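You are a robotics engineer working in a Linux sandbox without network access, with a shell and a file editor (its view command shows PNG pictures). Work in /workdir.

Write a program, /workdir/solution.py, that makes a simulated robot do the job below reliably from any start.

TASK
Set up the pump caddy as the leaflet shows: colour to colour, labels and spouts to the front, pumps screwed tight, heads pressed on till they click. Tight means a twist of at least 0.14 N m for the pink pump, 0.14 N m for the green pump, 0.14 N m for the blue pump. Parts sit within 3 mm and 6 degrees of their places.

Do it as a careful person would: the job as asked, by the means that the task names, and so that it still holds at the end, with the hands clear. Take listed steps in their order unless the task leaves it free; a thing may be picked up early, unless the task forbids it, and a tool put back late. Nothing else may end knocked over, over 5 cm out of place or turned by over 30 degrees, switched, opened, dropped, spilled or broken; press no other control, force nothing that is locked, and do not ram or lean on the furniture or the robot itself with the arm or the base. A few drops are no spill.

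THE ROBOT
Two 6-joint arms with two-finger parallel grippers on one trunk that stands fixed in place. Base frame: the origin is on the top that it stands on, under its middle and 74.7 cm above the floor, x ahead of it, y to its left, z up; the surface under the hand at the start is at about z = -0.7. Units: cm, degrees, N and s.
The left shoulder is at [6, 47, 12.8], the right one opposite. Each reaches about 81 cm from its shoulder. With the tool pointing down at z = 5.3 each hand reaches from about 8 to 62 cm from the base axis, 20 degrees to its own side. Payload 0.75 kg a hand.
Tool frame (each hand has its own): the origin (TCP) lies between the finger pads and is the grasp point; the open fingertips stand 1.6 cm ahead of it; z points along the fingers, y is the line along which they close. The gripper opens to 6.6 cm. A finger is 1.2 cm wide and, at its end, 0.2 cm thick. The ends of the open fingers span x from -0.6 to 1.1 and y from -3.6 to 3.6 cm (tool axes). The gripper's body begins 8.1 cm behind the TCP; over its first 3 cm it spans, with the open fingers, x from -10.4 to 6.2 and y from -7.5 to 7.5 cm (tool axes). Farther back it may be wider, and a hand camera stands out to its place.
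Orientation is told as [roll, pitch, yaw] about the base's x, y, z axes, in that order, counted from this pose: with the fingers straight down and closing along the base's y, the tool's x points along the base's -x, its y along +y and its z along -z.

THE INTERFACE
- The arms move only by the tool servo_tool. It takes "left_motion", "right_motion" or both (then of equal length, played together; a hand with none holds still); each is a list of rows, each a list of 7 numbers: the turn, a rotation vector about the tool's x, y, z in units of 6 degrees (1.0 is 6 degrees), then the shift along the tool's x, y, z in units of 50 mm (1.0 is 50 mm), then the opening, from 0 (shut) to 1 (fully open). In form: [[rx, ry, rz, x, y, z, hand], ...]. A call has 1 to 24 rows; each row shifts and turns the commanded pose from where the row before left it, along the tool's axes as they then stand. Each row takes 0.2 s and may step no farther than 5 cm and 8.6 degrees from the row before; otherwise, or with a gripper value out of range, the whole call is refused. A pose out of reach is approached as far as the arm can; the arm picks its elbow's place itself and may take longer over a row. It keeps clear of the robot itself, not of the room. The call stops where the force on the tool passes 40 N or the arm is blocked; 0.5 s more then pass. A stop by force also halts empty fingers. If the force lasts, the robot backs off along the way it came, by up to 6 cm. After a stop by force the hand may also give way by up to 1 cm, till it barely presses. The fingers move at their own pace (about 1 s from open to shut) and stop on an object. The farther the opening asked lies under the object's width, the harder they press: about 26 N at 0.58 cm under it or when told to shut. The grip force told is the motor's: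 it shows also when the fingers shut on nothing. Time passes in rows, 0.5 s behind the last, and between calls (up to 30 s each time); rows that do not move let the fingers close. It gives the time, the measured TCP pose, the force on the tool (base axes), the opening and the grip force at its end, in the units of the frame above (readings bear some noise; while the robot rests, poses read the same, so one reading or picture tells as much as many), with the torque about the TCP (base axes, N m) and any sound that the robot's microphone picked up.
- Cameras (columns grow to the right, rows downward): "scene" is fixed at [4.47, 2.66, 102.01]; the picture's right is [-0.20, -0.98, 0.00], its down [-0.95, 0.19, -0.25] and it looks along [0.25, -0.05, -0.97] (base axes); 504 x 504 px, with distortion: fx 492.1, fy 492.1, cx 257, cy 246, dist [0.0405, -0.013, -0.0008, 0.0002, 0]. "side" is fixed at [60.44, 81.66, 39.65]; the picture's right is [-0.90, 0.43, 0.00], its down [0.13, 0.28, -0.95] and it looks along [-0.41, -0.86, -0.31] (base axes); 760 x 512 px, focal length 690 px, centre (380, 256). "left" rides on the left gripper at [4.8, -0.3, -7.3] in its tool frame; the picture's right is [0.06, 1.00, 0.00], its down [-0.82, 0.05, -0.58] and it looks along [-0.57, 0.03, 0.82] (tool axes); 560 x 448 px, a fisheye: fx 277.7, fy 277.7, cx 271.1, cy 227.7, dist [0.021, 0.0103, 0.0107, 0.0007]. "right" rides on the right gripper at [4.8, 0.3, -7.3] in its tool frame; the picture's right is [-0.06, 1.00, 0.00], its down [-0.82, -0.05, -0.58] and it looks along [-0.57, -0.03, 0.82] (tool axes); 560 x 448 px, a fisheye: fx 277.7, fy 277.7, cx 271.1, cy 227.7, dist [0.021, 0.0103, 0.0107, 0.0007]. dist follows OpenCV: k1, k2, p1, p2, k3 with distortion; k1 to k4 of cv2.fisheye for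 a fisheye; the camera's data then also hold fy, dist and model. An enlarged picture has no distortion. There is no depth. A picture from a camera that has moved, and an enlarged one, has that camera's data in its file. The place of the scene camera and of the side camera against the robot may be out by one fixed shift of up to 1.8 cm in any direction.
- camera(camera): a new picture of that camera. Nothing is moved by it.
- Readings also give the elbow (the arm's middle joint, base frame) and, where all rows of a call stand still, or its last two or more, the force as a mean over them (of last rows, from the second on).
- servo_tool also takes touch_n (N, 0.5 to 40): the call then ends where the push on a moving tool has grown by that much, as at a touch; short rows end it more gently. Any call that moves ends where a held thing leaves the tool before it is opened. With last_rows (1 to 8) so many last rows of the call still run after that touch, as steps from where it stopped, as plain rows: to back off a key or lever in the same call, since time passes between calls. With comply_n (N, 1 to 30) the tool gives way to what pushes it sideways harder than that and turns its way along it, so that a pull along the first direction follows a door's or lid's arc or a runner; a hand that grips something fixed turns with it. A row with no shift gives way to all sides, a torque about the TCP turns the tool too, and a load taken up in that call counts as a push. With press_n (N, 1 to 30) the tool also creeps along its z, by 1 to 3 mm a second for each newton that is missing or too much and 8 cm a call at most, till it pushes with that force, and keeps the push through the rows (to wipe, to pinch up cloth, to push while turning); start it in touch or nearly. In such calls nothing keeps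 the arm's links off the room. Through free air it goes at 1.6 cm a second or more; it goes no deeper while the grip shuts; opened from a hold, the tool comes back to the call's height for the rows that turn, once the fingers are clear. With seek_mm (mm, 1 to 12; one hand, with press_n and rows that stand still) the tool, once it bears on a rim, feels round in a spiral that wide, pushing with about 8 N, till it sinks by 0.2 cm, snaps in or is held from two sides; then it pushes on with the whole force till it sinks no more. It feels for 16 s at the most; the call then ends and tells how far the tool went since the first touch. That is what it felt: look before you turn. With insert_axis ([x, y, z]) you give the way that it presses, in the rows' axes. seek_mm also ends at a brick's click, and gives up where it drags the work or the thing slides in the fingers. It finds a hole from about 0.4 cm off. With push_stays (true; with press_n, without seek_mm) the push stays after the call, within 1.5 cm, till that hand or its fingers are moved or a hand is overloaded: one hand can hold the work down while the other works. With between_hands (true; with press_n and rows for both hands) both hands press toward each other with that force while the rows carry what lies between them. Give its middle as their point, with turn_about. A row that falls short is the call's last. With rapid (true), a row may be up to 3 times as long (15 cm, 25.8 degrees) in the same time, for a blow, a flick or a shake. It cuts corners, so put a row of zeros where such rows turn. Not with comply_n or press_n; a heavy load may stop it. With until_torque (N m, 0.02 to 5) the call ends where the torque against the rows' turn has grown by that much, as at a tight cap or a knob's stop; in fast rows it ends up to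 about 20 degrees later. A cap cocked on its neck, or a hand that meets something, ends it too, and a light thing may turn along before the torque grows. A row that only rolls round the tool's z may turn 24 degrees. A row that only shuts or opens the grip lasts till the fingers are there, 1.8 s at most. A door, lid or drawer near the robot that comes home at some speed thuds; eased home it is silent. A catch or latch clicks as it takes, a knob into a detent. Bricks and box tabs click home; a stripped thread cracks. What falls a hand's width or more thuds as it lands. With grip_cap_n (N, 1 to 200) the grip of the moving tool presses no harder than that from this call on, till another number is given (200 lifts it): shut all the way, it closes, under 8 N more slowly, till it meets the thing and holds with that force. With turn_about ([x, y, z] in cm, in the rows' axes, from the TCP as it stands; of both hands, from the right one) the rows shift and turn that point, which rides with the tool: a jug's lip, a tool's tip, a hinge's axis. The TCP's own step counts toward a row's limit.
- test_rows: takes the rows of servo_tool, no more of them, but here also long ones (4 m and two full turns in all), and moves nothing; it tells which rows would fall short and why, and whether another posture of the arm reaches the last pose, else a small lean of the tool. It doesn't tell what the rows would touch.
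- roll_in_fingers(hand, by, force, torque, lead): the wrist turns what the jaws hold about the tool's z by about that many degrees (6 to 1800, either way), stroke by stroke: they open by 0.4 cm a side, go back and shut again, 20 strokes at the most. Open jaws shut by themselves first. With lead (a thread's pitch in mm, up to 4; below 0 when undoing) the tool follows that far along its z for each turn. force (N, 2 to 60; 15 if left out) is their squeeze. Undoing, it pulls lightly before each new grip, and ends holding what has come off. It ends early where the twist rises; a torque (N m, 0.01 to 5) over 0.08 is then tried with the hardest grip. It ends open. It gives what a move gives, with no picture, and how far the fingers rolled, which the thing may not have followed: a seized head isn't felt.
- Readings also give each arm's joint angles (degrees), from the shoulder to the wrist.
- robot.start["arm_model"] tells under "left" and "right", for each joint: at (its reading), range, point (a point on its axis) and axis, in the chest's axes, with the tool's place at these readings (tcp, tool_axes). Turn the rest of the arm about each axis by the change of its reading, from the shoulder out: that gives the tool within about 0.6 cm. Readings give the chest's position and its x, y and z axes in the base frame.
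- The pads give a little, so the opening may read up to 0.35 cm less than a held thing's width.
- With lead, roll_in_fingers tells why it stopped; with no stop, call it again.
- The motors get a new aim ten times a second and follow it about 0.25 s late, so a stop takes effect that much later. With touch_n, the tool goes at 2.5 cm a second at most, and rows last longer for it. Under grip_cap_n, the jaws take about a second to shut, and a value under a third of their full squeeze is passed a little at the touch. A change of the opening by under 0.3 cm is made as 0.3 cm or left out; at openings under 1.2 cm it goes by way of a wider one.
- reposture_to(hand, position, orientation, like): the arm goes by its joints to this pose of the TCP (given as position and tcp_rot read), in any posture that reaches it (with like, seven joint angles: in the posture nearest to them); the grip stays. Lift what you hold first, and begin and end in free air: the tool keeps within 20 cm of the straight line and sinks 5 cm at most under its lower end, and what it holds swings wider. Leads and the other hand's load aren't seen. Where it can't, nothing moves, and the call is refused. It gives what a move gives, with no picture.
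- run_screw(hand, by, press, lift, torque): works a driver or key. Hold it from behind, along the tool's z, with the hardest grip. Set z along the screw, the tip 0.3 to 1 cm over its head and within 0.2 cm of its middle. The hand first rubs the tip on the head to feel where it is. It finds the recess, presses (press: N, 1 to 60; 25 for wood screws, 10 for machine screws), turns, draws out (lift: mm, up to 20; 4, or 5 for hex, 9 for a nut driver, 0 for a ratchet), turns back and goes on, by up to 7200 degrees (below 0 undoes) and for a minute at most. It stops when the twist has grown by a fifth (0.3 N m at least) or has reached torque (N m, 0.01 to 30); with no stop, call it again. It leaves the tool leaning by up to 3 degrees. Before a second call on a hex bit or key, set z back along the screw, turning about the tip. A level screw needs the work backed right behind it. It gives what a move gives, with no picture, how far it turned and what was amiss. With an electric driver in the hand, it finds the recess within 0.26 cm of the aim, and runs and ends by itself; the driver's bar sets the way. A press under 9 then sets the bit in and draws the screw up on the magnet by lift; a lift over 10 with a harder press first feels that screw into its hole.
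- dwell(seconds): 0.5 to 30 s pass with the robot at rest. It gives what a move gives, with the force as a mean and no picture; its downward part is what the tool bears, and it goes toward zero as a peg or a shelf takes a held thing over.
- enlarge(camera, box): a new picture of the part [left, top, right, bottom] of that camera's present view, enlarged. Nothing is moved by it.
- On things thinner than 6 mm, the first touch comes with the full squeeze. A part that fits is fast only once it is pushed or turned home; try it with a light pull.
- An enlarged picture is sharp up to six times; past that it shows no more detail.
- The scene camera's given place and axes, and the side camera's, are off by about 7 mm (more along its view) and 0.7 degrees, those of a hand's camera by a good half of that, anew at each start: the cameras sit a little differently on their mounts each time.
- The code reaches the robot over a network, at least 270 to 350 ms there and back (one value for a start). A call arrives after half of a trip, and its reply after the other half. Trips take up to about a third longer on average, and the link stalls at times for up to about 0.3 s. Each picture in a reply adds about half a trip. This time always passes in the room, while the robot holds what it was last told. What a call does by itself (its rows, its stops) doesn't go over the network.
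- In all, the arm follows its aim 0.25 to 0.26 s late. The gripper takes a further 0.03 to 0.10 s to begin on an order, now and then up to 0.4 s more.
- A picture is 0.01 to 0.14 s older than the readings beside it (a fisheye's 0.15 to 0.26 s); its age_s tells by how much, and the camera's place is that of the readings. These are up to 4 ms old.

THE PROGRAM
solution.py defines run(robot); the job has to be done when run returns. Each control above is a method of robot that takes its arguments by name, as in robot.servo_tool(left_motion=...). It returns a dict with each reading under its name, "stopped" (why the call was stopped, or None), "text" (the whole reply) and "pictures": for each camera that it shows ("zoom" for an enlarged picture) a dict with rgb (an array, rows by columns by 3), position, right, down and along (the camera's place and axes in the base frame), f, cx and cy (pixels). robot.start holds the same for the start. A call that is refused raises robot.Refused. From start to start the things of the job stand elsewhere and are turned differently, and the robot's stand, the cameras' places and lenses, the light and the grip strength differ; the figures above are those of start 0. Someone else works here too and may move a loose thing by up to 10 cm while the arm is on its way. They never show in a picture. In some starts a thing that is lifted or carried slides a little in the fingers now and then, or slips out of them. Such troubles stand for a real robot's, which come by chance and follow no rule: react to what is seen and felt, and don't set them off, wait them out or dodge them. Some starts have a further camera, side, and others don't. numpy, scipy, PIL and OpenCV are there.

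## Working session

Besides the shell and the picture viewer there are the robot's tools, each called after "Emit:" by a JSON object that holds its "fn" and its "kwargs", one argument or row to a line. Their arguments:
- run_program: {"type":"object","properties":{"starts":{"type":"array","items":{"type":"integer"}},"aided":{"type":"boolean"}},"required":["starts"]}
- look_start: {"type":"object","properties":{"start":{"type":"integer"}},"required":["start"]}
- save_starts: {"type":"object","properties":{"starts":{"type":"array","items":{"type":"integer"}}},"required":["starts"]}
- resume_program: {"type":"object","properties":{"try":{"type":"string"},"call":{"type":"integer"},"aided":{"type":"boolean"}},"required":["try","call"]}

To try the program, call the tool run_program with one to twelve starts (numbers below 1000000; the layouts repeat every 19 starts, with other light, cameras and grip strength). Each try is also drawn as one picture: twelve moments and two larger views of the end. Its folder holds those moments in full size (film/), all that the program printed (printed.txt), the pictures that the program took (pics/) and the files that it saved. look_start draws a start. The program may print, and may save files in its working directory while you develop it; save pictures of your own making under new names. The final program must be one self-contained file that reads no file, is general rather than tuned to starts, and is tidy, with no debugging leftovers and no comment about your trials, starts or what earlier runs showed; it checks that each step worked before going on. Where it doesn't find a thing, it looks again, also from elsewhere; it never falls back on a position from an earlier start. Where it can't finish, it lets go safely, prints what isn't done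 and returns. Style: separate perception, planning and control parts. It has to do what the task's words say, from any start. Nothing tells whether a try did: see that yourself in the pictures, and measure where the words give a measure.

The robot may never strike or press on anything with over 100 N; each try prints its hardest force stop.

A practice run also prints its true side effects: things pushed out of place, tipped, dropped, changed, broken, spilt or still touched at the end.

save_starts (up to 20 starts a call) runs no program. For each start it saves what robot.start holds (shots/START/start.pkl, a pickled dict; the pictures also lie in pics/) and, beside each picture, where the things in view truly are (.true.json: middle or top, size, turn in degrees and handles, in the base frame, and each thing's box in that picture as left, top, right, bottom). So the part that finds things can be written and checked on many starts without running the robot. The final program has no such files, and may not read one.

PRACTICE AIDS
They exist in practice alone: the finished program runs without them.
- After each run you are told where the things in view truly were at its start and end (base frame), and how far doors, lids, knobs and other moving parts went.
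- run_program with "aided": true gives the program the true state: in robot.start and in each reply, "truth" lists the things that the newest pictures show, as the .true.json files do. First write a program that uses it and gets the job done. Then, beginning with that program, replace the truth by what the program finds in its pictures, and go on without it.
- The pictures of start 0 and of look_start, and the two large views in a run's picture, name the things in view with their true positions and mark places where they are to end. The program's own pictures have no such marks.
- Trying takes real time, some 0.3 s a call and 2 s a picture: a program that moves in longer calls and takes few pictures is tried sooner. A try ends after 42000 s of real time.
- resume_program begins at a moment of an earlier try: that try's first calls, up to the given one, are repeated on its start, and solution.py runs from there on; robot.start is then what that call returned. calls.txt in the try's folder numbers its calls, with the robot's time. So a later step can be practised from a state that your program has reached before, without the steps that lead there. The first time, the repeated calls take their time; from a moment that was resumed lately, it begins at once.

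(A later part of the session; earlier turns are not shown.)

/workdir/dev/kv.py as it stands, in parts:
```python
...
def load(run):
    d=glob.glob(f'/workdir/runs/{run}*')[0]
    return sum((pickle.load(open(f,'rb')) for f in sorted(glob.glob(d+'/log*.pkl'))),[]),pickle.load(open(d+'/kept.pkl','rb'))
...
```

Emit:
{"fn": "run_program", "kwargs": {
  "starts": [190,191,195,199,204,207,193,194,196,198,200,208]
}}

```text
start 190: the program ran to its end; ended at 1160 s after 613 calls; force stops 0; side effects: none; picture: runs/022_start190/film.png
truly, at the start (base frame, cm): pink shampoo bottle middle [31.0, 24.8, 5.4], turned -28.0 degrees; green conditioner bottle middle [39.6, 11.2, 5.4], turned -67.0 degrees; blue body wash bottle middle [42.4, 31.8, 2.6], turned 99.0 degrees; drip trough middle [43.8, -5.8, 1.2], turned -98.0 degrees; pink pump middle [22.7, -28.5, 6.4], turned -98.0 degrees; pink pump head middle [29.3, -21.4, 1.3], turned -98.0 degrees; green pump middle [36.5, -30.5, 6.4], turned -98.0 degrees; green pump head middle [22.4, -20.3, 1.3], turned -98.0 degrees; blue pump middle [29.6, -29.5, 6.4], turned -98.0 degrees; blue pump head middle [36.3, -22.4, 1.3], turned -98.0 degrees; pump caddy middle [29.4, -3.7, 2.0], turned -98.0 degrees; caddy work board middle [45.2, -6.1, 3.9], turned -98.0 degrees; caddy leaflet middle [62.8, -2.6, 13.4], turned -98.0 degrees; orange coupling middle [37.5, 37.3, 1.0], turned -106.0 degrees; green coupling middle [28.2, 38.7, 1.0], turned -106.0 degrees; inlet block middle [54.4, 38.6, 4.1], turned -98.0 degrees
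truly, at the end (base frame, cm): pink shampoo bottle middle [33.0, 3.0, 6.2], turned -100.0 degrees; green conditioner bottle middle [32.0, -4.1, 6.2], turned -100.0 degrees; blue body wash bottle middle [30.9, -11.2, 6.2], turned -100.0 degrees; drip trough middle [25.9, -3.1, 3.8], turned -99.0 degrees; pink pump middle [33.0, 3.0, 8.0], turned -4.0 degrees; pink pump head middle [31.6, 3.2, 13.7], turned -99.0 degrees; green pump middle [32.0, -4.1, 8.0], turned 1.0 degrees; green pump head middle [30.5, -3.9, 13.8], turned -99.0 degrees; blue pump middle [30.9, -11.2, 8.0], turned -2.0 degrees; blue pump head middle [29.4, -11.0, 13.7], turned -99.0 degrees; blue pyjama shorts middle [24.1, -64.5, 2.6], its own corners (two of the hem, then the upper outer ends) [[22.4, -69.0, -0.6], [34.1, -70.2, -0.6], [37.1, -59.6, -0.3], [22.7, -54.9, -0.4]], the middle of its top edge [32.0, -63.5, -0.6], 19% lying open; blue coupling middle [33.7, 43.9, 1.0], turned -107.0 degrees; green coupling middle [28.2, 38.7, 1.0], turned -107.0 degrees; pink coupling middle [43.0, 42.6, 1.0], turned -107.0 degrees; orange coupling middle [37.5, 37.3, 1.0], turned -107.0 degrees; dosing pump middle [56.4, 60.5, 5.6], turned -98.0 degrees
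The pump caddy is set up.

start 191: the program ran to its end; ended at 1381 s after 712 calls; force stops 0; side effects: none; picture: runs/022_start191/film.png
truly, at the start (base frame, cm): pink shampoo bottle middle [38.1, -11.4, 6.1], turned -149.0 degrees; green conditioner bottle middle [9.0, 14.1, 5.2], turned -112.0 degrees; blue body wash bottle middle [35.8, 30.9, 3.3], turned -22.0 degrees; drip trough middle [39.5, 2.1, 1.8], turned 57.0 degrees; pink pump middle [19.5, -31.0, 7.0], turned -94.0 degrees; pink pump head middle [25.5, -23.4, 2.0], turned -94.0 degrees; green pump middle [33.5, -31.9, 7.0], turned -94.0 degrees; green pump head middle [18.5, -23.0, 2.0], turned -94.0 degrees; blue pump middle [26.5, -31.5, 7.0], turned -94.0 degrees; blue pump head middle [32.5, -23.9, 2.0], turned -94.0 degrees; inlet block middle [45.5, 38.4, 4.7], turned -94.0 degrees; pink coupling middle [33.8, 41.4, 1.6], turned -102.0 degrees; dosing pump middle [45.6, 60.5, 6.3], turned -94.0 degrees; tube chart middle [60.7, 51.0, 14.1], turned -94.0 degrees; orange coupling middle [28.7, 35.8, 1.6], turned -102.0 degrees; blue coupling middle [24.4, 42.1, 1.6], turned -102.0 degrees
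truly, at the end (base frame, cm): pink shampoo bottle middle [27.2, 1.2, 6.9], turned -95.0 degrees; green conditioner bottle middle [26.7, -5.9, 6.9], turned -95.0 degrees; blue body wash bottle middle [26.2, -13.2, 6.9], turned -95.0 degrees; drip trough middle [20.7, -5.6, 4.4], turned 86.0 degrees; pink pump middle [27.2, 1.2, 8.7], turned 4.0 degrees; pink pump head middle [25.7, 1.3, 14.4], turned -93.0 degrees; green pump middle [26.7, -5.9, 8.7], turned 3.0 degrees; green pump head middle [25.2, -5.8, 14.4], turned -94.0 degrees; blue pump middle [26.2, -13.2, 8.7], turned 14.0 degrees; blue pump head middle [24.7, -13.1, 14.4], turned -94.0 degrees; blue pyjama shorts middle [23.9, -66.8, 3.2], its own corners (two of the hem, then the upper outer ends) [[22.6, -71.5, 0.1], [34.4, -71.7, 0.1], [36.5, -60.9, 0.4], [21.7, -57.4, 0.2]], the middle of its top edge [31.7, -65.2, 0.1], 19% lying open; blue coupling middle [24.4, 42.1, 1.6], turned -102.0 degrees; dosing pump middle [45.6, 60.5, 6.3], turned -94.0 degrees; pink coupling middle [33.8, 41.4, 1.6], turned -102.0 degrees; orange coupling middle [28.7, 35.8, 1.6], turned -102.0 degrees; green coupling middle [19.3, 36.4, 1.6], turned -102.0 degrees
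Setback: the left hand was stopped: stopped in row 4 (left hand): the held thing left the tool; the commanded pose is now the measured one.
Setback: no arm can bring the trough to its place.
Setback: no arm can bring the trough to its place.
Setback: no arm can bring the trough to its place.
Setback: no arm can bring the trough to its place.
The pump caddy is set up.

start 195: the program ran to its end; ended at 1203 s after 662 calls; force stops 0; side effects: none; picture: runs/022_start195/film.png
truly, at the start (base frame, cm): pink shampoo bottle middle [43.4, 32.4, 6.0], turned -6.0 degrees; green conditioner bottle middle [29.3, 25.2, 6.0], turned 42.0 degrees; blue body wash bottle middle [26.8, 41.7, 3.2], turned -75.0 degrees; drip trough middle [41.4, 4.4, 1.7], turned 94.0 degrees; pink pump middle [27.9, -21.8, 6.9], turned -89.0 degrees; pink pump head middle [33.2, -13.7, 1.9], turned -89.0 degrees; green pump middle [41.9, -21.5, 6.9], turned -89.0 degrees; green pump head middle [26.3, -13.8, 1.9], turned -89.0 degrees; blue pump middle [34.9, -21.6, 6.9], turned -89.0 degrees; blue pump head middle [40.2, -13.5, 1.9], turned -89.0 degrees; pump caddy middle [30.3, 3.8, 2.5], turned -89.0 degrees; caddy work board middle [46.3, 4.1, 4.5], turned -89.0 degrees; caddy leaflet middle [63.0, 10.5, 14.0], turned -89.0 degrees; orange coupling middle [31.2, 45.5, 1.5], turned -97.0 degrees; green coupling middle [21.0, 45.3, 1.5], turned -111.0 degrees; inlet block middle [47.7, 49.7, 4.6], turned -89.0 degrees
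truly, at the end (base frame, cm): pink shampoo bottle middle [32.8, 11.0, 6.8], turned -90.0 degrees; green conditioner bottle middle [32.9, 3.8, 6.8], turned -89.0 degrees; blue body wash bottle middle [33.1, -3.4, 6.8], turned -89.0 degrees; drip trough middle [26.9, 3.7, 4.3], turned 91.0 degrees; pink pump middle [32.8, 11.0, 8.6], turned 9.0 degrees; pink pump head middle [31.3, 11.0, 14.3], turned -89.0 degrees; green pump middle [32.9, 3.8, 8.6], turned 3.0 degrees; green pump head middle [31.4, 3.8, 14.2], turned -89.0 degrees; blue pump middle [33.1, -3.4, 8.6], turned 1.0 degrees; blue pump head middle [31.6, -3.4, 14.3], turned -89.0 degrees; blue pyjama shorts middle [35.5, -57.0, 3.1], its own corners (two of the hem, then the upper outer ends) [[34.5, -61.8, -0.1], [46.3, -61.0, -0.1], [47.5, -50.0, 0.3], [32.5, -47.8, 0.1]], the middle of its top edge [43.1, -54.7, 0.0], 19% lying open; blue coupling middle [26.4, 51.4, 1.5], turned -97.0 degrees; pink coupling middle [35.8, 51.7, 1.5], turned -97.0 degrees; orange coupling middle [31.2, 45.5, 1.5], turned -97.0 degrees; green coupling middle [21.0, 45.3, 1.5], turned -111.0 degrees; inlet block middle [47.7, 49.7, 4.6], turned -89.0 degrees
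Setback: the fingers did not close on the green pump.
The pump caddy is set up.

start 199: the program ran to its end; ended at 1047 s after 580 calls; force stops 0; side effects: none; picture: runs/022_start199/film.png
truly, at the start (base frame, cm): pink shampoo bottle middle [44.6, 11.6, 6.0], turned 172.0 degrees; green conditioner bottle middle [35.3, 23.0, 6.0], turned -108.0 degrees; blue body wash bottle middle [26.1, 32.4, 3.2], turned 165.0 degrees; drip trough middle [41.9, -0.8, 1.7], turned 101.0 degrees; pink pump middle [23.4, -30.7, 6.9], turned -94.0 degrees; pink pump head middle [29.5, -23.2, 1.9], turned -94.0 degrees; green pump middle [37.3, -31.8, 6.9], turned -94.0 degrees; green pump head middle [22.5, -22.7, 1.9], turned -94.0 degrees; blue pump middle [30.4, -31.3, 6.9], turned -94.0 degrees; blue pump head middle [36.5, -23.7, 1.9], turned -94.0 degrees; pump caddy middle [28.3, -5.5, 2.5], turned -94.0 degrees; caddy work board middle [44.2, -6.7, 4.5], turned -94.0 degrees; caddy leaflet middle [61.5, -2.0, 14.0], turned -94.0 degrees; orange coupling middle [33.3, 36.0, 1.5], turned -103.0 degrees; green coupling middle [23.7, 36.7, 1.5], turned -108.0 degrees
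truly, at the end (base frame, cm): pink shampoo bottle middle [31.4, 1.5, 6.8], turned -95.0 degrees; green conditioner bottle middle [30.8, -5.8, 6.8], turned -96.0 degrees; blue body wash bottle middle [30.3, -12.9, 6.8], turned -96.0 degrees; drip trough middle [24.8, -5.4, 4.3], turned 86.0 degrees; pink pump middle [31.4, 1.5, 8.6], turned -11.0 degrees; pink pump head middle [29.9, 1.6, 14.3], turned -94.0 degrees; green pump middle [30.8, -5.8, 8.6], turned 8.0 degrees; green pump head middle [29.3, -5.7, 14.3], turned -95.0 degrees; blue pump middle [30.3, -12.9, 8.6], turned -3.0 degrees; blue pump head middle [28.8, -12.8, 14.4], turned -94.0 degrees; blue pyjama shorts middle [27.4, -66.6, 3.1], its own corners (two of the hem, then the upper outer ends) [[26.1, -71.2, 0.0], [37.9, -71.5, 0.0], [40.1, -60.8, 0.3], [25.4, -57.1, 0.1]], the middle of its top edge [35.2, -65.0, 0.0], 19% lying open; blue coupling middle [29.0, 42.3, 1.5], turned -103.0 degrees; pink coupling middle [38.4, 41.6, 1.5], turned -103.0 degrees; green coupling middle [23.4, 36.8, 1.5], turned -70.0 degrees; dosing pump middle [50.5, 60.5, 6.2], turned -94.0 degrees; orange coupling middle [33.3, 36.0, 1.5], turned -103.0 degrees
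The pump caddy is set up.

start 204: the program ran to its end; ended at 1129 s after 630 calls; force stops 0; side effects: none; picture: runs/022_start204/film.png
truly, at the start (base frame, cm): pink shampoo bottle middle [12.9, 17.7, 1.5], turned 133.0 degrees; green conditioner bottle middle [36.3, 27.4, 5.2], turned -176.0 degrees; blue body wash bottle middle [45.5, 28.4, 5.2], turned -60.0 degrees; drip trough middle [47.5, -7.9, 0.9], turned -90.0 degrees; pink pump middle [24.3, -25.8, 6.1], turned -93.0 degrees; pink pump head middle [30.2, -18.1, 1.1], turned -93.0 degrees; green pump middle [38.3, -26.4, 6.1], turned -93.0 degrees; green pump head middle [21.3, -19.0, 1.1], turned -55.0 degrees; blue pump middle [31.3, -26.1, 6.1], turned -93.0 degrees; blue pump head middle [37.2, -18.4, 1.1], turned -93.0 degrees; pump caddy middle [28.4, -0.5, 1.7], turned -93.0 degrees; caddy work board middle [44.4, -1.2, 3.7], turned -93.0 degrees; caddy leaflet middle [61.5, 4.1, 13.2], turned -93.0 degrees; blue pyjama shorts middle [29.4, -61.5, 2.3], its own corners (two of the hem, then the upper outer ends) [[28.2, -66.2, -0.9], [40.0, -66.1, -0.9], [41.9, -55.3, -0.5], [27.1, -52.1, -0.7]], the middle of its top edge [37.2, -59.7, -0.8], 19% lying open; orange coupling middle [32.2, 41.2, 0.7], turned -101.0 degrees; green coupling middle [22.8, 41.6, 0.7], turned -101.0 degrees
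truly, at the end (base frame, cm): pink shampoo bottle middle [31.4, 6.6, 6.0], turned -94.0 degrees; green conditioner bottle middle [31.0, -0.6, 6.0], turned -94.0 degrees; blue body wash bottle middle [30.7, -7.8, 6.0], turned -93.0 degrees; drip trough middle [25.1, -0.4, 3.5], turned -93.0 degrees; pink pump middle [31.4, 6.6, 7.8], turned -1.0 degrees; pink pump head middle [29.9, 6.7, 13.4], turned -92.0 degrees; green pump middle [31.0, -0.6, 7.8], turned -4.0 degrees; green pump head middle [29.6, -0.6, 13.5], turned -92.0 degrees; blue pump middle [30.7, -7.8, 7.8], turned -9.0 degrees; blue pump head middle [29.3, -7.8, 13.5], turned -92.0 degrees; blue pyjama shorts middle [29.4, -61.5, 2.3], its own corners (two of the hem, then the upper outer ends) [[28.2, -66.2, -0.9], [40.0, -66.1, -0.9], [41.9, -55.3, -0.5], [27.1, -52.1, -0.7]], the middle of its top edge [37.2, -59.7, -0.8], 19% lying open; blue coupling middle [27.8, 47.4, 0.7], turned -101.0 degrees; pink coupling middle [37.2, 46.9, 0.7], turned -101.0 degrees; green coupling middle [22.8, 41.6, 0.7], turned -101.0 degrees; orange coupling middle [32.2, 41.2, 0.7], turned -101.0 degrees; dosing pump middle [48.6, 66.2, 5.4], turned -93.0 degrees
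The pump caddy is set up.

start 207: the program ran to its end; ended at 322 s after 152 calls; force stops 0; side effects: none; picture: runs/022_start207/film.png
truly, at the start (base frame, cm): pink shampoo bottle middle [33.9, 20.1, 5.5], turned 11.0 degrees; green conditioner bottle middle [25.0, 27.9, 5.5], turned -19.0 degrees; blue body wash bottle middle [11.3, 26.2, 1.8], turned -25.0 degrees; drip trough middle [47.2, 1.0, 1.3], turned 82.0 degrees; pink pump middle [28.5, -23.5, 6.5], turned -88.0 degrees; pink pump head middle [33.8, -15.3, 1.4], turned -88.0 degrees; green pump middle [42.5, -23.1, 6.5], turned -88.0 degrees; green pump head middle [26.8, -15.5, 1.4], turned -88.0 degrees; blue pump middle [35.5, -23.3, 6.5], turned -88.0 degrees; blue pump head middle [40.8, -15.1, 1.4], turned -88.0 degrees; pump caddy middle [30.8, 2.1, 2.1], turned -88.0 degrees; caddy work board middle [46.8, 2.5, 4.0], turned -88.0 degrees; caddy leaflet middle [63.5, 9.0, 13.5], turned -88.0 degrees; orange coupling middle [31.5, 43.9, 1.1], turned -96.0 degrees; green coupling middle [22.1, 43.6, 1.1], turned -96.0 degrees; inlet block middle [48.0, 48.1, 4.2], turned -88.0 degrees
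truly, at the end (base frame, cm): pink shampoo bottle middle [33.9, 20.1, 5.5], turned 11.0 degrees; green conditioner bottle middle [25.0, 27.9, 5.5], turned -19.0 degrees; blue body wash bottle middle [11.3, 26.2, 1.8], turned -25.0 degrees; drip trough middle [41.9, 7.8, 1.3], turned 82.0 degrees; pink pump middle [28.5, -23.5, 6.5], turned -88.0 degrees; pink pump head middle [33.8, -15.3, 1.4], turned -88.0 degrees; green pump middle [42.5, -23.1, 6.5], turned -88.0 degrees; green pump head middle [26.8, -15.5, 1.4], turned -88.0 degrees; blue pump middle [35.5, -23.3, 6.5], turned -88.0 degrees; blue pump head middle [40.8, -15.1, 1.4], turned -88.0 degrees; blue pyjama shorts middle [36.2, -58.7, 2.7], its own corners (two of the hem, then the upper outer ends) [[35.3, -63.5, -0.5], [47.1, -62.6, -0.5], [48.2, -51.6, -0.2], [33.2, -49.5, -0.3]], the middle of its top edge [43.8, -56.3, -0.5], 19% lying open; blue coupling middle [26.7, 49.8, 1.1], turned -96.0 degrees; pink coupling middle [36.1, 50.0, 1.1], turned -96.0 degrees; green coupling middle [22.1, 43.6, 1.1], turned -96.0 degrees; orange coupling middle [31.5, 43.9, 1.1], turned -96.0 degrees; inlet block middle [48.0, 48.1, 4.2], turned -88.0 degrees
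Setback: the trough is not where it was.
Setback: the trough is not where it was.
Setback: no arm can bring the trough to its place.
Setback: no arm can bring the trough to its place.
Setback: no arm can bring the trough to its place.
Setback: no arm can bring the trough to its place.
Setback: no arm can bring the trough to its place.
Setback: no arm can bring the trough to its place.
Setback: no arm can bring the trough to its place.
Setback: no arm can bring the trough to its place.
Setback: no arm can bring the trough to its place.
Not done: trough, pink bottle, green bottle, blue bottle, pink pump, green pump, blue pump, pink head, green head, blue head.

start 193: the program ran to its end; ended at 3339 s after 1936 calls; force stops 8, the hardest at 50 N; side effects: none; picture: runs/022_start193/film.png
truly, at the start (base frame, cm): pink shampoo bottle middle [13.3, 18.5, 4.9], turned 164.0 degrees; green conditioner bottle middle [43.5, -5.1, 5.8], turned 44.0 degrees; blue body wash bottle middle [44.0, 27.1, 5.8], turned -84.0 degrees; drip trough middle [42.9, 12.1, 1.6], turned 89.0 degrees; pink pump middle [24.8, -27.8, 6.8], turned -91.0 degrees; pink pump head middle [29.7, -18.1, 1.7], turned 156.0 degrees; green pump middle [38.8, -27.9, 6.8], turned -91.0 degrees; green pump head middle [23.4, -19.8, 1.7], turned -91.0 degrees; blue pump middle [31.8, -27.8, 6.8], turned -91.0 degrees; blue pump head middle [37.4, -19.9, 1.7], turned -91.0 degrees; pump caddy middle [28.1, -2.3, 2.4], turned -91.0 degrees; caddy work board middle [44.1, -2.5, 4.3], turned -91.0 degrees; caddy leaflet middle [61.0, 3.4, 13.8], turned -91.0 degrees; blue pyjama shorts middle [31.2, -63.2, 3.0], its own corners (two of the hem, then the upper outer ends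) [[30.1, -68.0, -0.2], [42.0, -67.5, -0.2], [43.4, -56.7, 0.1], [28.5, -53.9, 0.0]], the middle of its top edge [38.9, -61.2, -0.2], 19% lying open; orange coupling middle [30.4, 39.4, 1.4], turned -99.0 degrees; green coupling middle [21.0, 39.5, 1.4], turned -99.0 degrees
truly, at the end (base frame, cm): pink shampoo bottle middle [22.9, 18.6, 5.8], turned -119.0 degrees; green conditioner bottle middle [39.9, 1.1, 3.0], turned -12.0 degrees; blue body wash bottle middle [53.1, -15.7, 3.0], turned -111.0 degrees; drip trough middle [19.8, 0.8, 4.2], turned 78.0 degrees; pink pump middle [22.9, 18.6, 7.6], turned -25.0 degrees; pink pump head middle [21.7, 19.5, 13.3], turned -127.0 degrees; green pump middle [39.8, 2.9, 3.0], turned -178.0 degrees; green pump head middle [41.0, 8.6, 3.0], turned -62.0 degrees; blue pump middle [51.5, -15.0, 3.0], turned 69.0 degrees; blue pump head middle [46.6, -11.8, 3.8], turned 69.0 degrees; blue pyjama shorts middle [31.2, -63.2, 3.0], its own corners (two of the hem, then the upper outer ends) [[30.1, -68.0, -0.2], [42.0, -67.5, -0.2], [43.4, -56.7, 0.1], [28.5, -53.9, 0.0]], the middle of its top edge [38.9, -61.2, -0.2], 19% lying open; blue coupling middle [25.8, 45.5, 1.4], turned -99.0 degrees; pink coupling middle [35.1, 45.4, 1.4], turned -99.0 degrees; dosing pump middle [45.9, 65.0, 6.0], turned -91.0 degrees; orange coupling middle [30.4, 39.4, 1.4], turned -99.0 degrees; green coupling middle [21.0, 39.5, 1.4], turned -99.0 degrees
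Setback: the blue head does not go in.
Setback: the blue bottle is not where it was.
Setback: the fingers met something on their way to the blue bottle.
Setback: the blue bottle is not where it was.
Setback: the fingers met something on their way to the blue bottle.
Setback: the pink bottle has slipped from the fingers.
Setback: the left hand was stopped: stopped in row 4 (left hand): the force on the tool passed its limit at 46 N (the readings are from after the stop); the commanded pose is now the measured one.
Setback: the left arm was stopped on its way: stopped in row 4 (left hand): the force on the tool passed its limit at 42 N (the readings are from after the stop); the commanded pose is now the measured one.
Setback: the pink bottle is not where it was.
Setback: the left hand was stopped: stopped in row 4 (left hand): the force on the tool passed its limit at 50 N (the readings are from after the stop); the commanded pose is now the measured one.
Setback: the pink bottle does not go in.
Setback: the pink bottle is not where it was.
Setback: the pink bottle is not where it was.
Setback: the blue bottle is not where it was.
Setback: the blue bottle is not where it was.
Setback: the blue bottle is not where it was.
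Setback: the green bottle is not where it was.
Setback: the green bottle is not where it was.
Setback: the green bottle is not where it was.
Setback: no arm can bring the trough to its place.
Setback: no arm can bring the trough to its place.
Setback: no arm can bring the trough to its place.
Setback: no arm can bring the trough to its place.
Setback: no arm can bring the trough to its place.
Setback: no arm can bring the trough to its place.
Not done: trough, pink bottle, green bottle, blue bottle, pink pump, green pump, blue pump, pink head, green head, blue head.

start 194: the program ran to its end; ended at 1124 s after 619 calls; force stops 0; side effects: none; picture: runs/022_start194/film.png
truly, at the start (base frame, cm): pink shampoo bottle middle [44.0, 30.8, 6.0], turned -133.0 degrees; green conditioner bottle middle [23.8, 29.1, 6.0], turned -144.0 degrees; blue body wash bottle middle [41.2, 16.8, 6.0], turned 163.0 degrees; drip trough middle [45.6, -3.9, 1.8], turned 132.0 degrees; pink pump middle [29.4, -25.3, 7.0], turned -87.0 degrees; pink pump head middle [34.2, -18.8, 1.9], turned 12.0 degrees; green pump middle [43.4, -24.5, 7.0], turned -87.0 degrees; green pump head middle [27.5, -17.4, 1.9], turned -87.0 degrees; blue pump middle [36.4, -24.9, 7.0], turned -87.0 degrees; blue pump head middle [41.5, -16.6, 1.9], turned -87.0 degrees; pump caddy middle [31.1, 0.3, 2.6], turned -87.0 degrees; caddy work board middle [47.0, 1.2, 4.5], turned -87.0 degrees; caddy leaflet middle [63.6, 8.1, 14.0], turned -87.0 degrees; orange coupling middle [30.7, 42.1, 1.6], turned -95.0 degrees; green coupling middle [21.3, 41.6, 1.6], turned -95.0 degrees; inlet block middle [47.0, 46.8, 4.7], turned -87.0 degrees
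truly, at the end (base frame, cm): pink shampoo bottle middle [33.3, 7.8, 6.8], turned -87.0 degrees; green conditioner bottle middle [33.6, 0.5, 6.8], turned -88.0 degrees; blue body wash bottle middle [34.0, -6.7, 6.8], turned -89.0 degrees; drip trough middle [27.6, 0.2, 4.4], turned 93.0 degrees; pink pump middle [33.3, 7.8, 8.6], turned -18.0 degrees; pink pump head middle [31.9, 7.7, 14.4], turned -87.0 degrees; green pump middle [33.6, 0.5, 8.6], turned -1.0 degrees; green pump head middle [32.2, 0.4, 14.4], turned -87.0 degrees; blue pump middle [34.0, -6.7, 8.6], turned 10.0 degrees; blue pump head middle [32.6, -6.8, 14.3], turned -87.0 degrees; blue pyjama shorts middle [38.0, -60.3, 3.2], its own corners (two of the hem, then the upper outer ends) [[37.2, -65.1, 0.0], [49.0, -63.9, 0.0], [49.8, -52.9, 0.3], [34.7, -51.2, 0.2]], the middle of its top edge [45.5, -57.7, 0.0], 19% lying open; blue coupling middle [25.7, 47.9, 1.6], turned -95.0 degrees; pink coupling middle [35.1, 48.4, 1.6], turned -95.0 degrees; orange coupling middle [30.7, 42.1, 1.6], turned -95.0 degrees; green coupling middle [21.3, 41.6, 1.6], turned -95.0 degrees; dosing pump middle [44.6, 68.7, 6.2], turned -87.0 degrees
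The pump caddy is set up.

start 196: the program ran to its end; ended at 1321 s after 694 calls; force stops 0; side effects: none; picture: runs/022_start196/film.png
truly, at the start (base frame, cm): pink shampoo bottle middle [49.3, 28.0, 5.5], turned 33.0 degrees; green conditioner bottle middle [7.8, 28.2, 4.6], turned 69.0 degrees; blue body wash bottle middle [35.3, 33.9, 5.5], turned 109.0 degrees; drip trough middle [46.3, 12.1, 1.2], turned 125.0 degrees; pink pump middle [26.7, -17.5, 6.4], turned -92.0 degrees; pink pump head middle [32.6, -9.7, 1.4], turned -92.0 degrees; green pump middle [40.7, -18.0, 6.4], turned -92.0 degrees; green pump head middle [25.6, -9.4, 1.4], turned -92.0 degrees; blue pump middle [33.7, -17.8, 6.4], turned -92.0 degrees; blue pump head middle [39.6, -10.0, 1.4], turned -92.0 degrees; pump caddy middle [30.7, 7.9, 2.0], turned -92.0 degrees; caddy work board middle [46.7, 7.2, 4.0], turned -92.0 degrees; caddy leaflet middle [63.8, 12.5, 13.5], turned -92.0 degrees; orange coupling middle [34.3, 49.5, 1.0], turned -100.0 degrees; green coupling middle [24.9, 49.9, 1.0], turned -100.0 degrees; inlet block middle [51.0, 52.6, 4.1], turned -92.0 degrees
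truly, at the end (base frame, cm): pink shampoo bottle middle [33.7, 15.0, 6.3], turned -92.0 degrees; green conditioner bottle middle [33.4, 7.8, 6.3], turned -93.0 degrees; blue body wash bottle middle [33.1, 0.6, 6.3], turned -94.0 degrees; drip trough middle [27.4, 8.0, 3.8], turned 88.0 degrees; pink pump middle [33.7, 15.0, 8.1], turned -13.0 degrees; pink pump head middle [32.2, 15.0, 13.7], turned -93.0 degrees; green pump middle [33.4, 7.8, 8.1], turned -18.0 degrees; green pump head middle [31.9, 7.9, 13.8], turned -93.0 degrees; blue pump middle [33.1, 0.6, 8.1], turned 7.0 degrees; blue pump head middle [31.6, 0.7, 13.8], turned -92.0 degrees; blue pyjama shorts middle [32.0, -53.1, 2.6], its own corners (two of the hem, then the upper outer ends) [[30.8, -57.8, -0.5], [42.6, -57.8, -0.5], [44.4, -46.9, -0.2], [29.6, -43.7, -0.4]], the middle of its top edge [39.7, -51.3, -0.5], 19% lying open; blue coupling middle [29.9, 55.7, 1.0], turned -100.0 degrees; green coupling middle [24.9, 49.9, 1.0], turned -100.0 degrees; orange coupling middle [34.3, 49.5, 1.0], turned -100.0 degrees; pink coupling middle [39.3, 55.3, 1.0], turned -100.0 degrees; inlet block middle [51.0, 52.6, 4.1], turned -92.0 degrees
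Setback: the left arm was stopped on its way: stopped in row 13 (left hand): the held thing left the tool; the commanded pose is now the measured one.
Setback: the fingers did not close on the pink pump.
The pump caddy is set up.

start 198: the program ran to its end; ended at 1066 s after 566 calls; force stops 0; side effects: none; picture: runs/022_start198/film.png
truly, at the start (base frame, cm): pink shampoo bottle middle [45.6, 17.5, 5.2], turned -110.0 degrees; green conditioner bottle middle [32.9, 9.5, 5.2], turned 138.0 degrees; blue body wash bottle middle [13.7, 23.3, 4.3], turned 43.0 degrees; drip trough middle [44.0, -5.9, 0.9], turned 77.0 degrees; pink pump middle [21.9, -32.5, 6.1], turned -94.0 degrees; pink pump head middle [28.0, -24.9, 1.1], turned -94.0 degrees; green pump middle [35.8, -33.6, 6.1], turned -94.0 degrees; green pump head middle [21.0, -24.4, 1.1], turned -94.0 degrees; blue pump middle [28.9, -33.0, 6.1], turned -94.0 degrees; blue pump head middle [35.0, -25.5, 1.1], turned -94.0 degrees; pump caddy middle [26.8, -7.3, 1.7], turned -94.0 degrees; caddy work board middle [42.8, -8.5, 3.7], turned -94.0 degrees; caddy leaflet middle [60.1, -3.9, 13.2], turned -94.0 degrees; orange coupling middle [32.0, 34.2, 0.7], turned -103.0 degrees; green coupling middle [22.6, 34.9, 0.7], turned -103.0 degrees; inlet block middle [48.8, 36.6, 3.8], turned -94.0 degrees
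truly, at the end (base frame, cm): pink shampoo bottle middle [30.0, -0.4, 6.0], turned -95.0 degrees; green conditioner bottle middle [29.4, -7.5, 6.0], turned -96.0 degrees; blue body wash bottle middle [28.9, -14.7, 6.0], turned -96.0 degrees; drip trough middle [23.3, -7.0, 3.5], turned 85.0 degrees; pink pump middle [30.0, -0.4, 7.8], turned -7.0 degrees; pink pump head middle [28.5, -0.2, 13.6], turned -94.0 degrees; green pump middle [29.4, -7.5, 7.8], turned 2.0 degrees; green pump head middle [27.9, -7.4, 13.4], turned -94.0 degrees; blue pump middle [28.9, -14.7, 7.8], turned 5.0 degrees; blue pump head middle [27.4, -14.6, 13.6], turned -95.0 degrees; blue pyjama shorts middle [25.8, -68.3, 2.3], its own corners (two of the hem, then the upper outer ends) [[24.4, -73.0, -0.9], [36.2, -73.3, -0.8], [38.5, -62.6, -0.5], [23.8, -58.8, -0.7]], the middle of its top edge [33.6, -66.8, -0.8], 19% lying open; blue coupling middle [27.8, 40.5, 0.7], turned -103.0 degrees; dosing pump middle [49.2, 58.7, 5.4], turned -94.0 degrees; pink coupling middle [37.1, 39.8, 0.7], turned -103.0 degrees; green coupling middle [22.6, 34.9, 0.7], turned -103.0 degrees; orange coupling middle [32.0, 34.2, 0.7], turned -103.0 degrees
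The pump caddy is set up.

start 200: the program ran to its end; ended at 7 s after 2 calls; force stops 0; side effects: none; picture: runs/022_start200/film.png
truly, at the start (base frame, cm): pink shampoo bottle middle [42.7, 18.1, 6.0], turned -169.0 degrees; green conditioner bottle middle [32.1, 7.3, 6.0], turned -126.0 degrees; blue body wash bottle middle [22.6, 22.6, 6.0], turned 124.0 degrees; drip trough middle [41.6, -2.7, 1.8], turned -112.0 degrees; pink pump middle [17.4, -32.8, 7.0], turned -102.0 degrees; pink pump head middle [24.7, -25.3, 1.9], turned -24.0 degrees; green pump middle [31.1, -35.7, 7.0], turned -102.0 degrees; green pump head middle [17.6, -24.6, 1.9], turned -102.0 degrees; blue pump middle [24.2, -34.3, 7.0], turned -102.0 degrees; blue pump head middle [31.3, -27.6, 1.9], turned -102.0 degrees; pump caddy middle [25.7, -8.5, 2.6], turned -102.0 degrees; caddy work board middle [41.3, -11.9, 4.5], turned -102.0 degrees; caddy leaflet middle [59.1, -9.6, 14.0], turned -102.0 degrees; orange coupling middle [36.4, 31.9, 1.6], turned -110.0 degrees; green coupling middle [27.2, 33.9, 1.6], turned -110.0 degrees; inlet block middle [53.4, 32.1, 4.7], turned -102.0 degrees
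truly, at the end (base frame, cm): pink shampoo bottle middle [42.7, 18.1, 6.0], turned -169.0 degrees; green conditioner bottle middle [32.1, 7.3, 6.0], turned -126.0 degrees; blue body wash bottle middle [22.6, 22.6, 6.0], turned 124.0 degrees; drip trough middle [41.6, -2.7, 1.8], turned -112.0 degrees; pink pump middle [17.4, -32.8, 7.0], turned -102.0 degrees; pink pump head middle [24.7, -25.3, 1.9], turned -24.0 degrees; green pump middle [31.1, -35.7, 7.0], turned -102.0 degrees; green pump head middle [17.6, -24.6, 1.9], turned -102.0 degrees; blue pump middle [24.2, -34.3, 7.0], turned -102.0 degrees; blue pump head middle [31.3, -27.6, 1.9], turned -102.0 degrees; pump caddy middle [25.7, -8.5, 2.6], turned -102.0 degrees; caddy work board middle [41.3, -11.9, 4.5], turned -102.0 degrees; caddy leaflet middle [59.1, -9.6, 14.0], turned -102.0 degrees; orange coupling middle [36.4, 31.9, 1.6], turned -110.0 degrees; green coupling middle [27.2, 33.9, 1.6], turned -110.0 degrees; inlet block middle [53.4, 32.1, 4.7], turned -102.0 degrees
Stopped: the left arm was stopped on its way: stopped in row 24 (left hand): the arm was blocked; the commanded pose is now the measured one.
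Not done: everything.

start 208: the program ran to its end; ended at 1055 s after 578 calls; force stops 0; side effects: none; picture: runs/022_start208/film.png
truly, at the start (base frame, cm): pink shampoo bottle middle [24.4, 18.6, 6.1], turned 1.0 degrees; green conditioner bottle middle [19.3, 10.6, 6.1], turned -37.0 degrees; blue body wash bottle middle [47.1, 17.3, 6.1], turned 89.0 degrees; drip trough middle [44.0, -22.6, 1.9], turned -95.0 degrees; pink pump middle [20.1, -33.3, 7.1], turned -95.0 degrees; pink pump head middle [26.3, -25.9, 2.0], turned -95.0 degrees; green pump middle [34.0, -34.6, 7.1], turned -95.0 degrees; green pump head middle [19.4, -25.2, 2.0], turned -95.0 degrees; blue pump middle [27.0, -34.0, 7.1], turned -95.0 degrees; blue pump head middle [33.3, -26.5, 2.0], turned -95.0 degrees; pump caddy middle [25.5, -8.2, 2.7], turned -95.0 degrees; caddy work board middle [41.4, -9.7, 4.6], turned -95.0 degrees; caddy leaflet middle [58.8, -5.4, 14.1], turned -95.0 degrees; orange coupling middle [31.4, 33.2, 1.7], turned -104.0 degrees; green coupling middle [22.0, 34.1, 1.7], turned -104.0 degrees; blue pyjama shorts middle [23.4, -69.2, 3.3], its own corners (two of the hem, then the upper outer ends) [[21.9, -73.8, 0.1], [33.7, -74.4, 0.1], [36.1, -63.7, 0.4], [21.5, -59.7, 0.3]], the middle of its top edge [31.2, -67.8, 0.1], 19% lying open
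truly, at the end (base frame, cm): pink shampoo bottle middle [28.8, -1.3, 6.9], turned -97.0 degrees; green conditioner bottle middle [28.0, -8.5, 6.9], turned -97.0 degrees; blue body wash bottle middle [27.3, -15.7, 6.9], turned -95.0 degrees; drip trough middle [22.0, -7.8, 4.5], turned -95.0 degrees; pink pump middle [28.8, -1.3, 8.7], turned -13.0 degrees; pink pump head middle [27.3, -1.2, 14.4], turned -96.0 degrees; green pump middle [28.0, -8.5, 8.7], turned 5.0 degrees; green pump head middle [26.6, -8.3, 14.4], turned -96.0 degrees; blue pump middle [27.3, -15.7, 8.7], turned 1.0 degrees; blue pump head middle [25.9, -15.6, 14.4], turned -96.0 degrees; blue pyjama shorts middle [23.4, -69.2, 3.3], its own corners (two of the hem, then the upper outer ends) [[21.9, -73.8, 0.1], [33.7, -74.4, 0.1], [36.1, -63.7, 0.4], [21.5, -59.7, 0.3]], the middle of its top edge [31.2, -67.8, 0.1], 19% lying open; blue coupling middle [27.3, 39.6, 1.7], turned -104.0 degrees; dosing pump middle [49.1, 57.4, 6.3], turned -95.0 degrees; pink coupling middle [36.6, 38.7, 1.7], turned -104.0 degrees; green coupling middle [22.0, 34.1, 1.7], turned -104.0 degrees; orange coupling middle [31.4, 33.2, 1.7], turned -104.0 degrees
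The pump caddy is set up.
```

```bash
cd /workdir
cat runs/022_start200/calls.txt | cut -c1-200; cd dev; python3 - <<'EOF'
from kv import *
L,K=load('022_start200')
for n,k,o in L: print(n,o.get('left_joint angles'),o.get('left_position'),o.get('left_tcp_rot'),o.get('right_position'),o.get('right_joint angles'),o.get('left_contact_force'),o.get('stopped'))
print(L[-1][2]['text'][:1500])
print(np.array(L[-1][1]['left_motion']))
EOF
```

```text
1 1.0 s reposture_to
2 7.1 s servo_tool
start [63.9, 49.1, 0.0, 11.2, 0.1, 120.4, 63.9] [29.03, -0.07, 22.82] [0.6, 0.3, 0.0] [30.36, -28.71, 25.97] [36.8, -9.8, 0.0, 94.8, 0.2, 95.6, 36.6] [-0.3, -0.4, 0.2] None
reposture_to [63.9, 49.2, 0.0, 11.1, 0.0, 120.4, 63.9] [29.04, -0.06, 22.82] [0.6, 0.3, 0.0] [30.36, -28.71, 25.97] [36.8, -9.7, 0.0, 94.8, 0.2, 95.6, 36.6] [0.7, -0.8, -0.6] None
servo_tool [60.2, 49.5, 0.0, 1.7, 0.2, 126.7, 60.4] [31.18, 2.89, 26.54] [-1.9, -0.9, 0.1] [30.36, -28.71, 25.97] [36.8, -9.8, 0.0, 94.8, 0.2, 95.6, 36.6] [-1.9, 3.6, -2.5] stopped in row 24 (left hand): the arm was blocked; the commanded pose is now the measured one
time_s: 7.1
left_position: [31.18, 2.89, 26.54]
left_tcp_rot: [-1.9, -0.9, 0.1]
left_contact_force: [-1.9, 3.6, -2.5]
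left_wrist_torque: [0.18, 0.11, 0.02]
left_width: 6.6
left_grip_force: 0.0
left_joint angles: [60.2, 49.5, 0.0, 1.7, 0.2, 126.7, 60.4]
left_elbow: [19.3, 23.8, 27.71]
right_position: [30.36, -28.71, 25.97]
right_tcp_rot: [-0.2, 0.6, 0.1]
right_contact_force: [0.9, 1.4, 1.9]
right_wrist_torque: [-0.13, 0.13, -0.01]
right_width: 6.6
right_grip_force: 0.1
right_joint angles: [36.8, -9.8, 0.0, 94.8, 0.2, 95.6, 36.6]
right_elbow: [6.59, -46.48, 43.4]
left joints allow a turn about the tool's z of: [0.0, 0.0]
chest position: [-0.0, -0.01, 12.8]
chest axes: [[1.0, 0.0, 0.0], [0.0, 1.0, 0.0], [0.0, 0.0, 1.0]]
stops so far: 1
stopped in row 24 (left hand): the arm was blocked; the commanded pose is now the measured one
[[ 0.14 -0.08 -0.00  0.06  0.12 -0.31  1.00]
 [-0.01  0.01  0.00  0.10  0.21 -0.22  1.00]
 [-0.01  0.01  0.00  0.13  0.27 -0.17  1.00]
 [ 0.00  0.02  0.01  0.08  0.15 -0.06  1.00]
 [-0.01 -0.01 -0.00 -0.33  0.30 -0.08  1.00]
 [-0.02 -0.02 -0.00 -0.56  0.61 -0.14  1.00]
 [-0.01 -0.01 -0.00 -0.30  0.41 -0.08  1.00]
 [-0.01 -0.01 -0.00 -0.30  0.41 -0.08  1.00]
 [-0.01 -0.01 -0.00 -0.23  0.43 -0.07  1.00]
 [-0.01 -0.01 -0.00 -0.23  0.43 -0.07  1.00]
 [-0.01 -0.01 -0.00 -0.17  0.45 -0.05  1.00]
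 [-0.01 -0.01 -0.00 -0.17  0.45 -0.05  1.00]
 [-0.03 -0.01 -0.00 -0.21  0.90 -0.08  1.00]
 [-0.03 -0.01 -0.00 -0.08  0.89 -0.06  1.00]
 [-0.03 -0.01 -0.00  0.03  0.86 -0.03  1.00]
 [-0.03 -0.00 -0.00  0.14  0.82 -0.00  1.00]
 [-0.03  0.00 -0.00  0.24  0.76  0.02  1.00]
 [-0.03  0.01 -0.00  0.33  0.69  0.05  1.00]
 [-0.06  0.01 -0.01  0.40  0.63  0.08  1.00]
 [-0.02  0.01  0.00  0.46  0.52  0.11  1.00]
 [-0.02  0.02  0.00  0.50  0.43  0.14  1.00]
 [-0.01  0.01  0.00  0.42  0.28  0.13  1.00]
 [-0.01  0.01  0.00  0.22  0.12  0.07  1.00]
 [ 0.00  0.00  0.00  0.00  0.00  0.00  1.00]]
```

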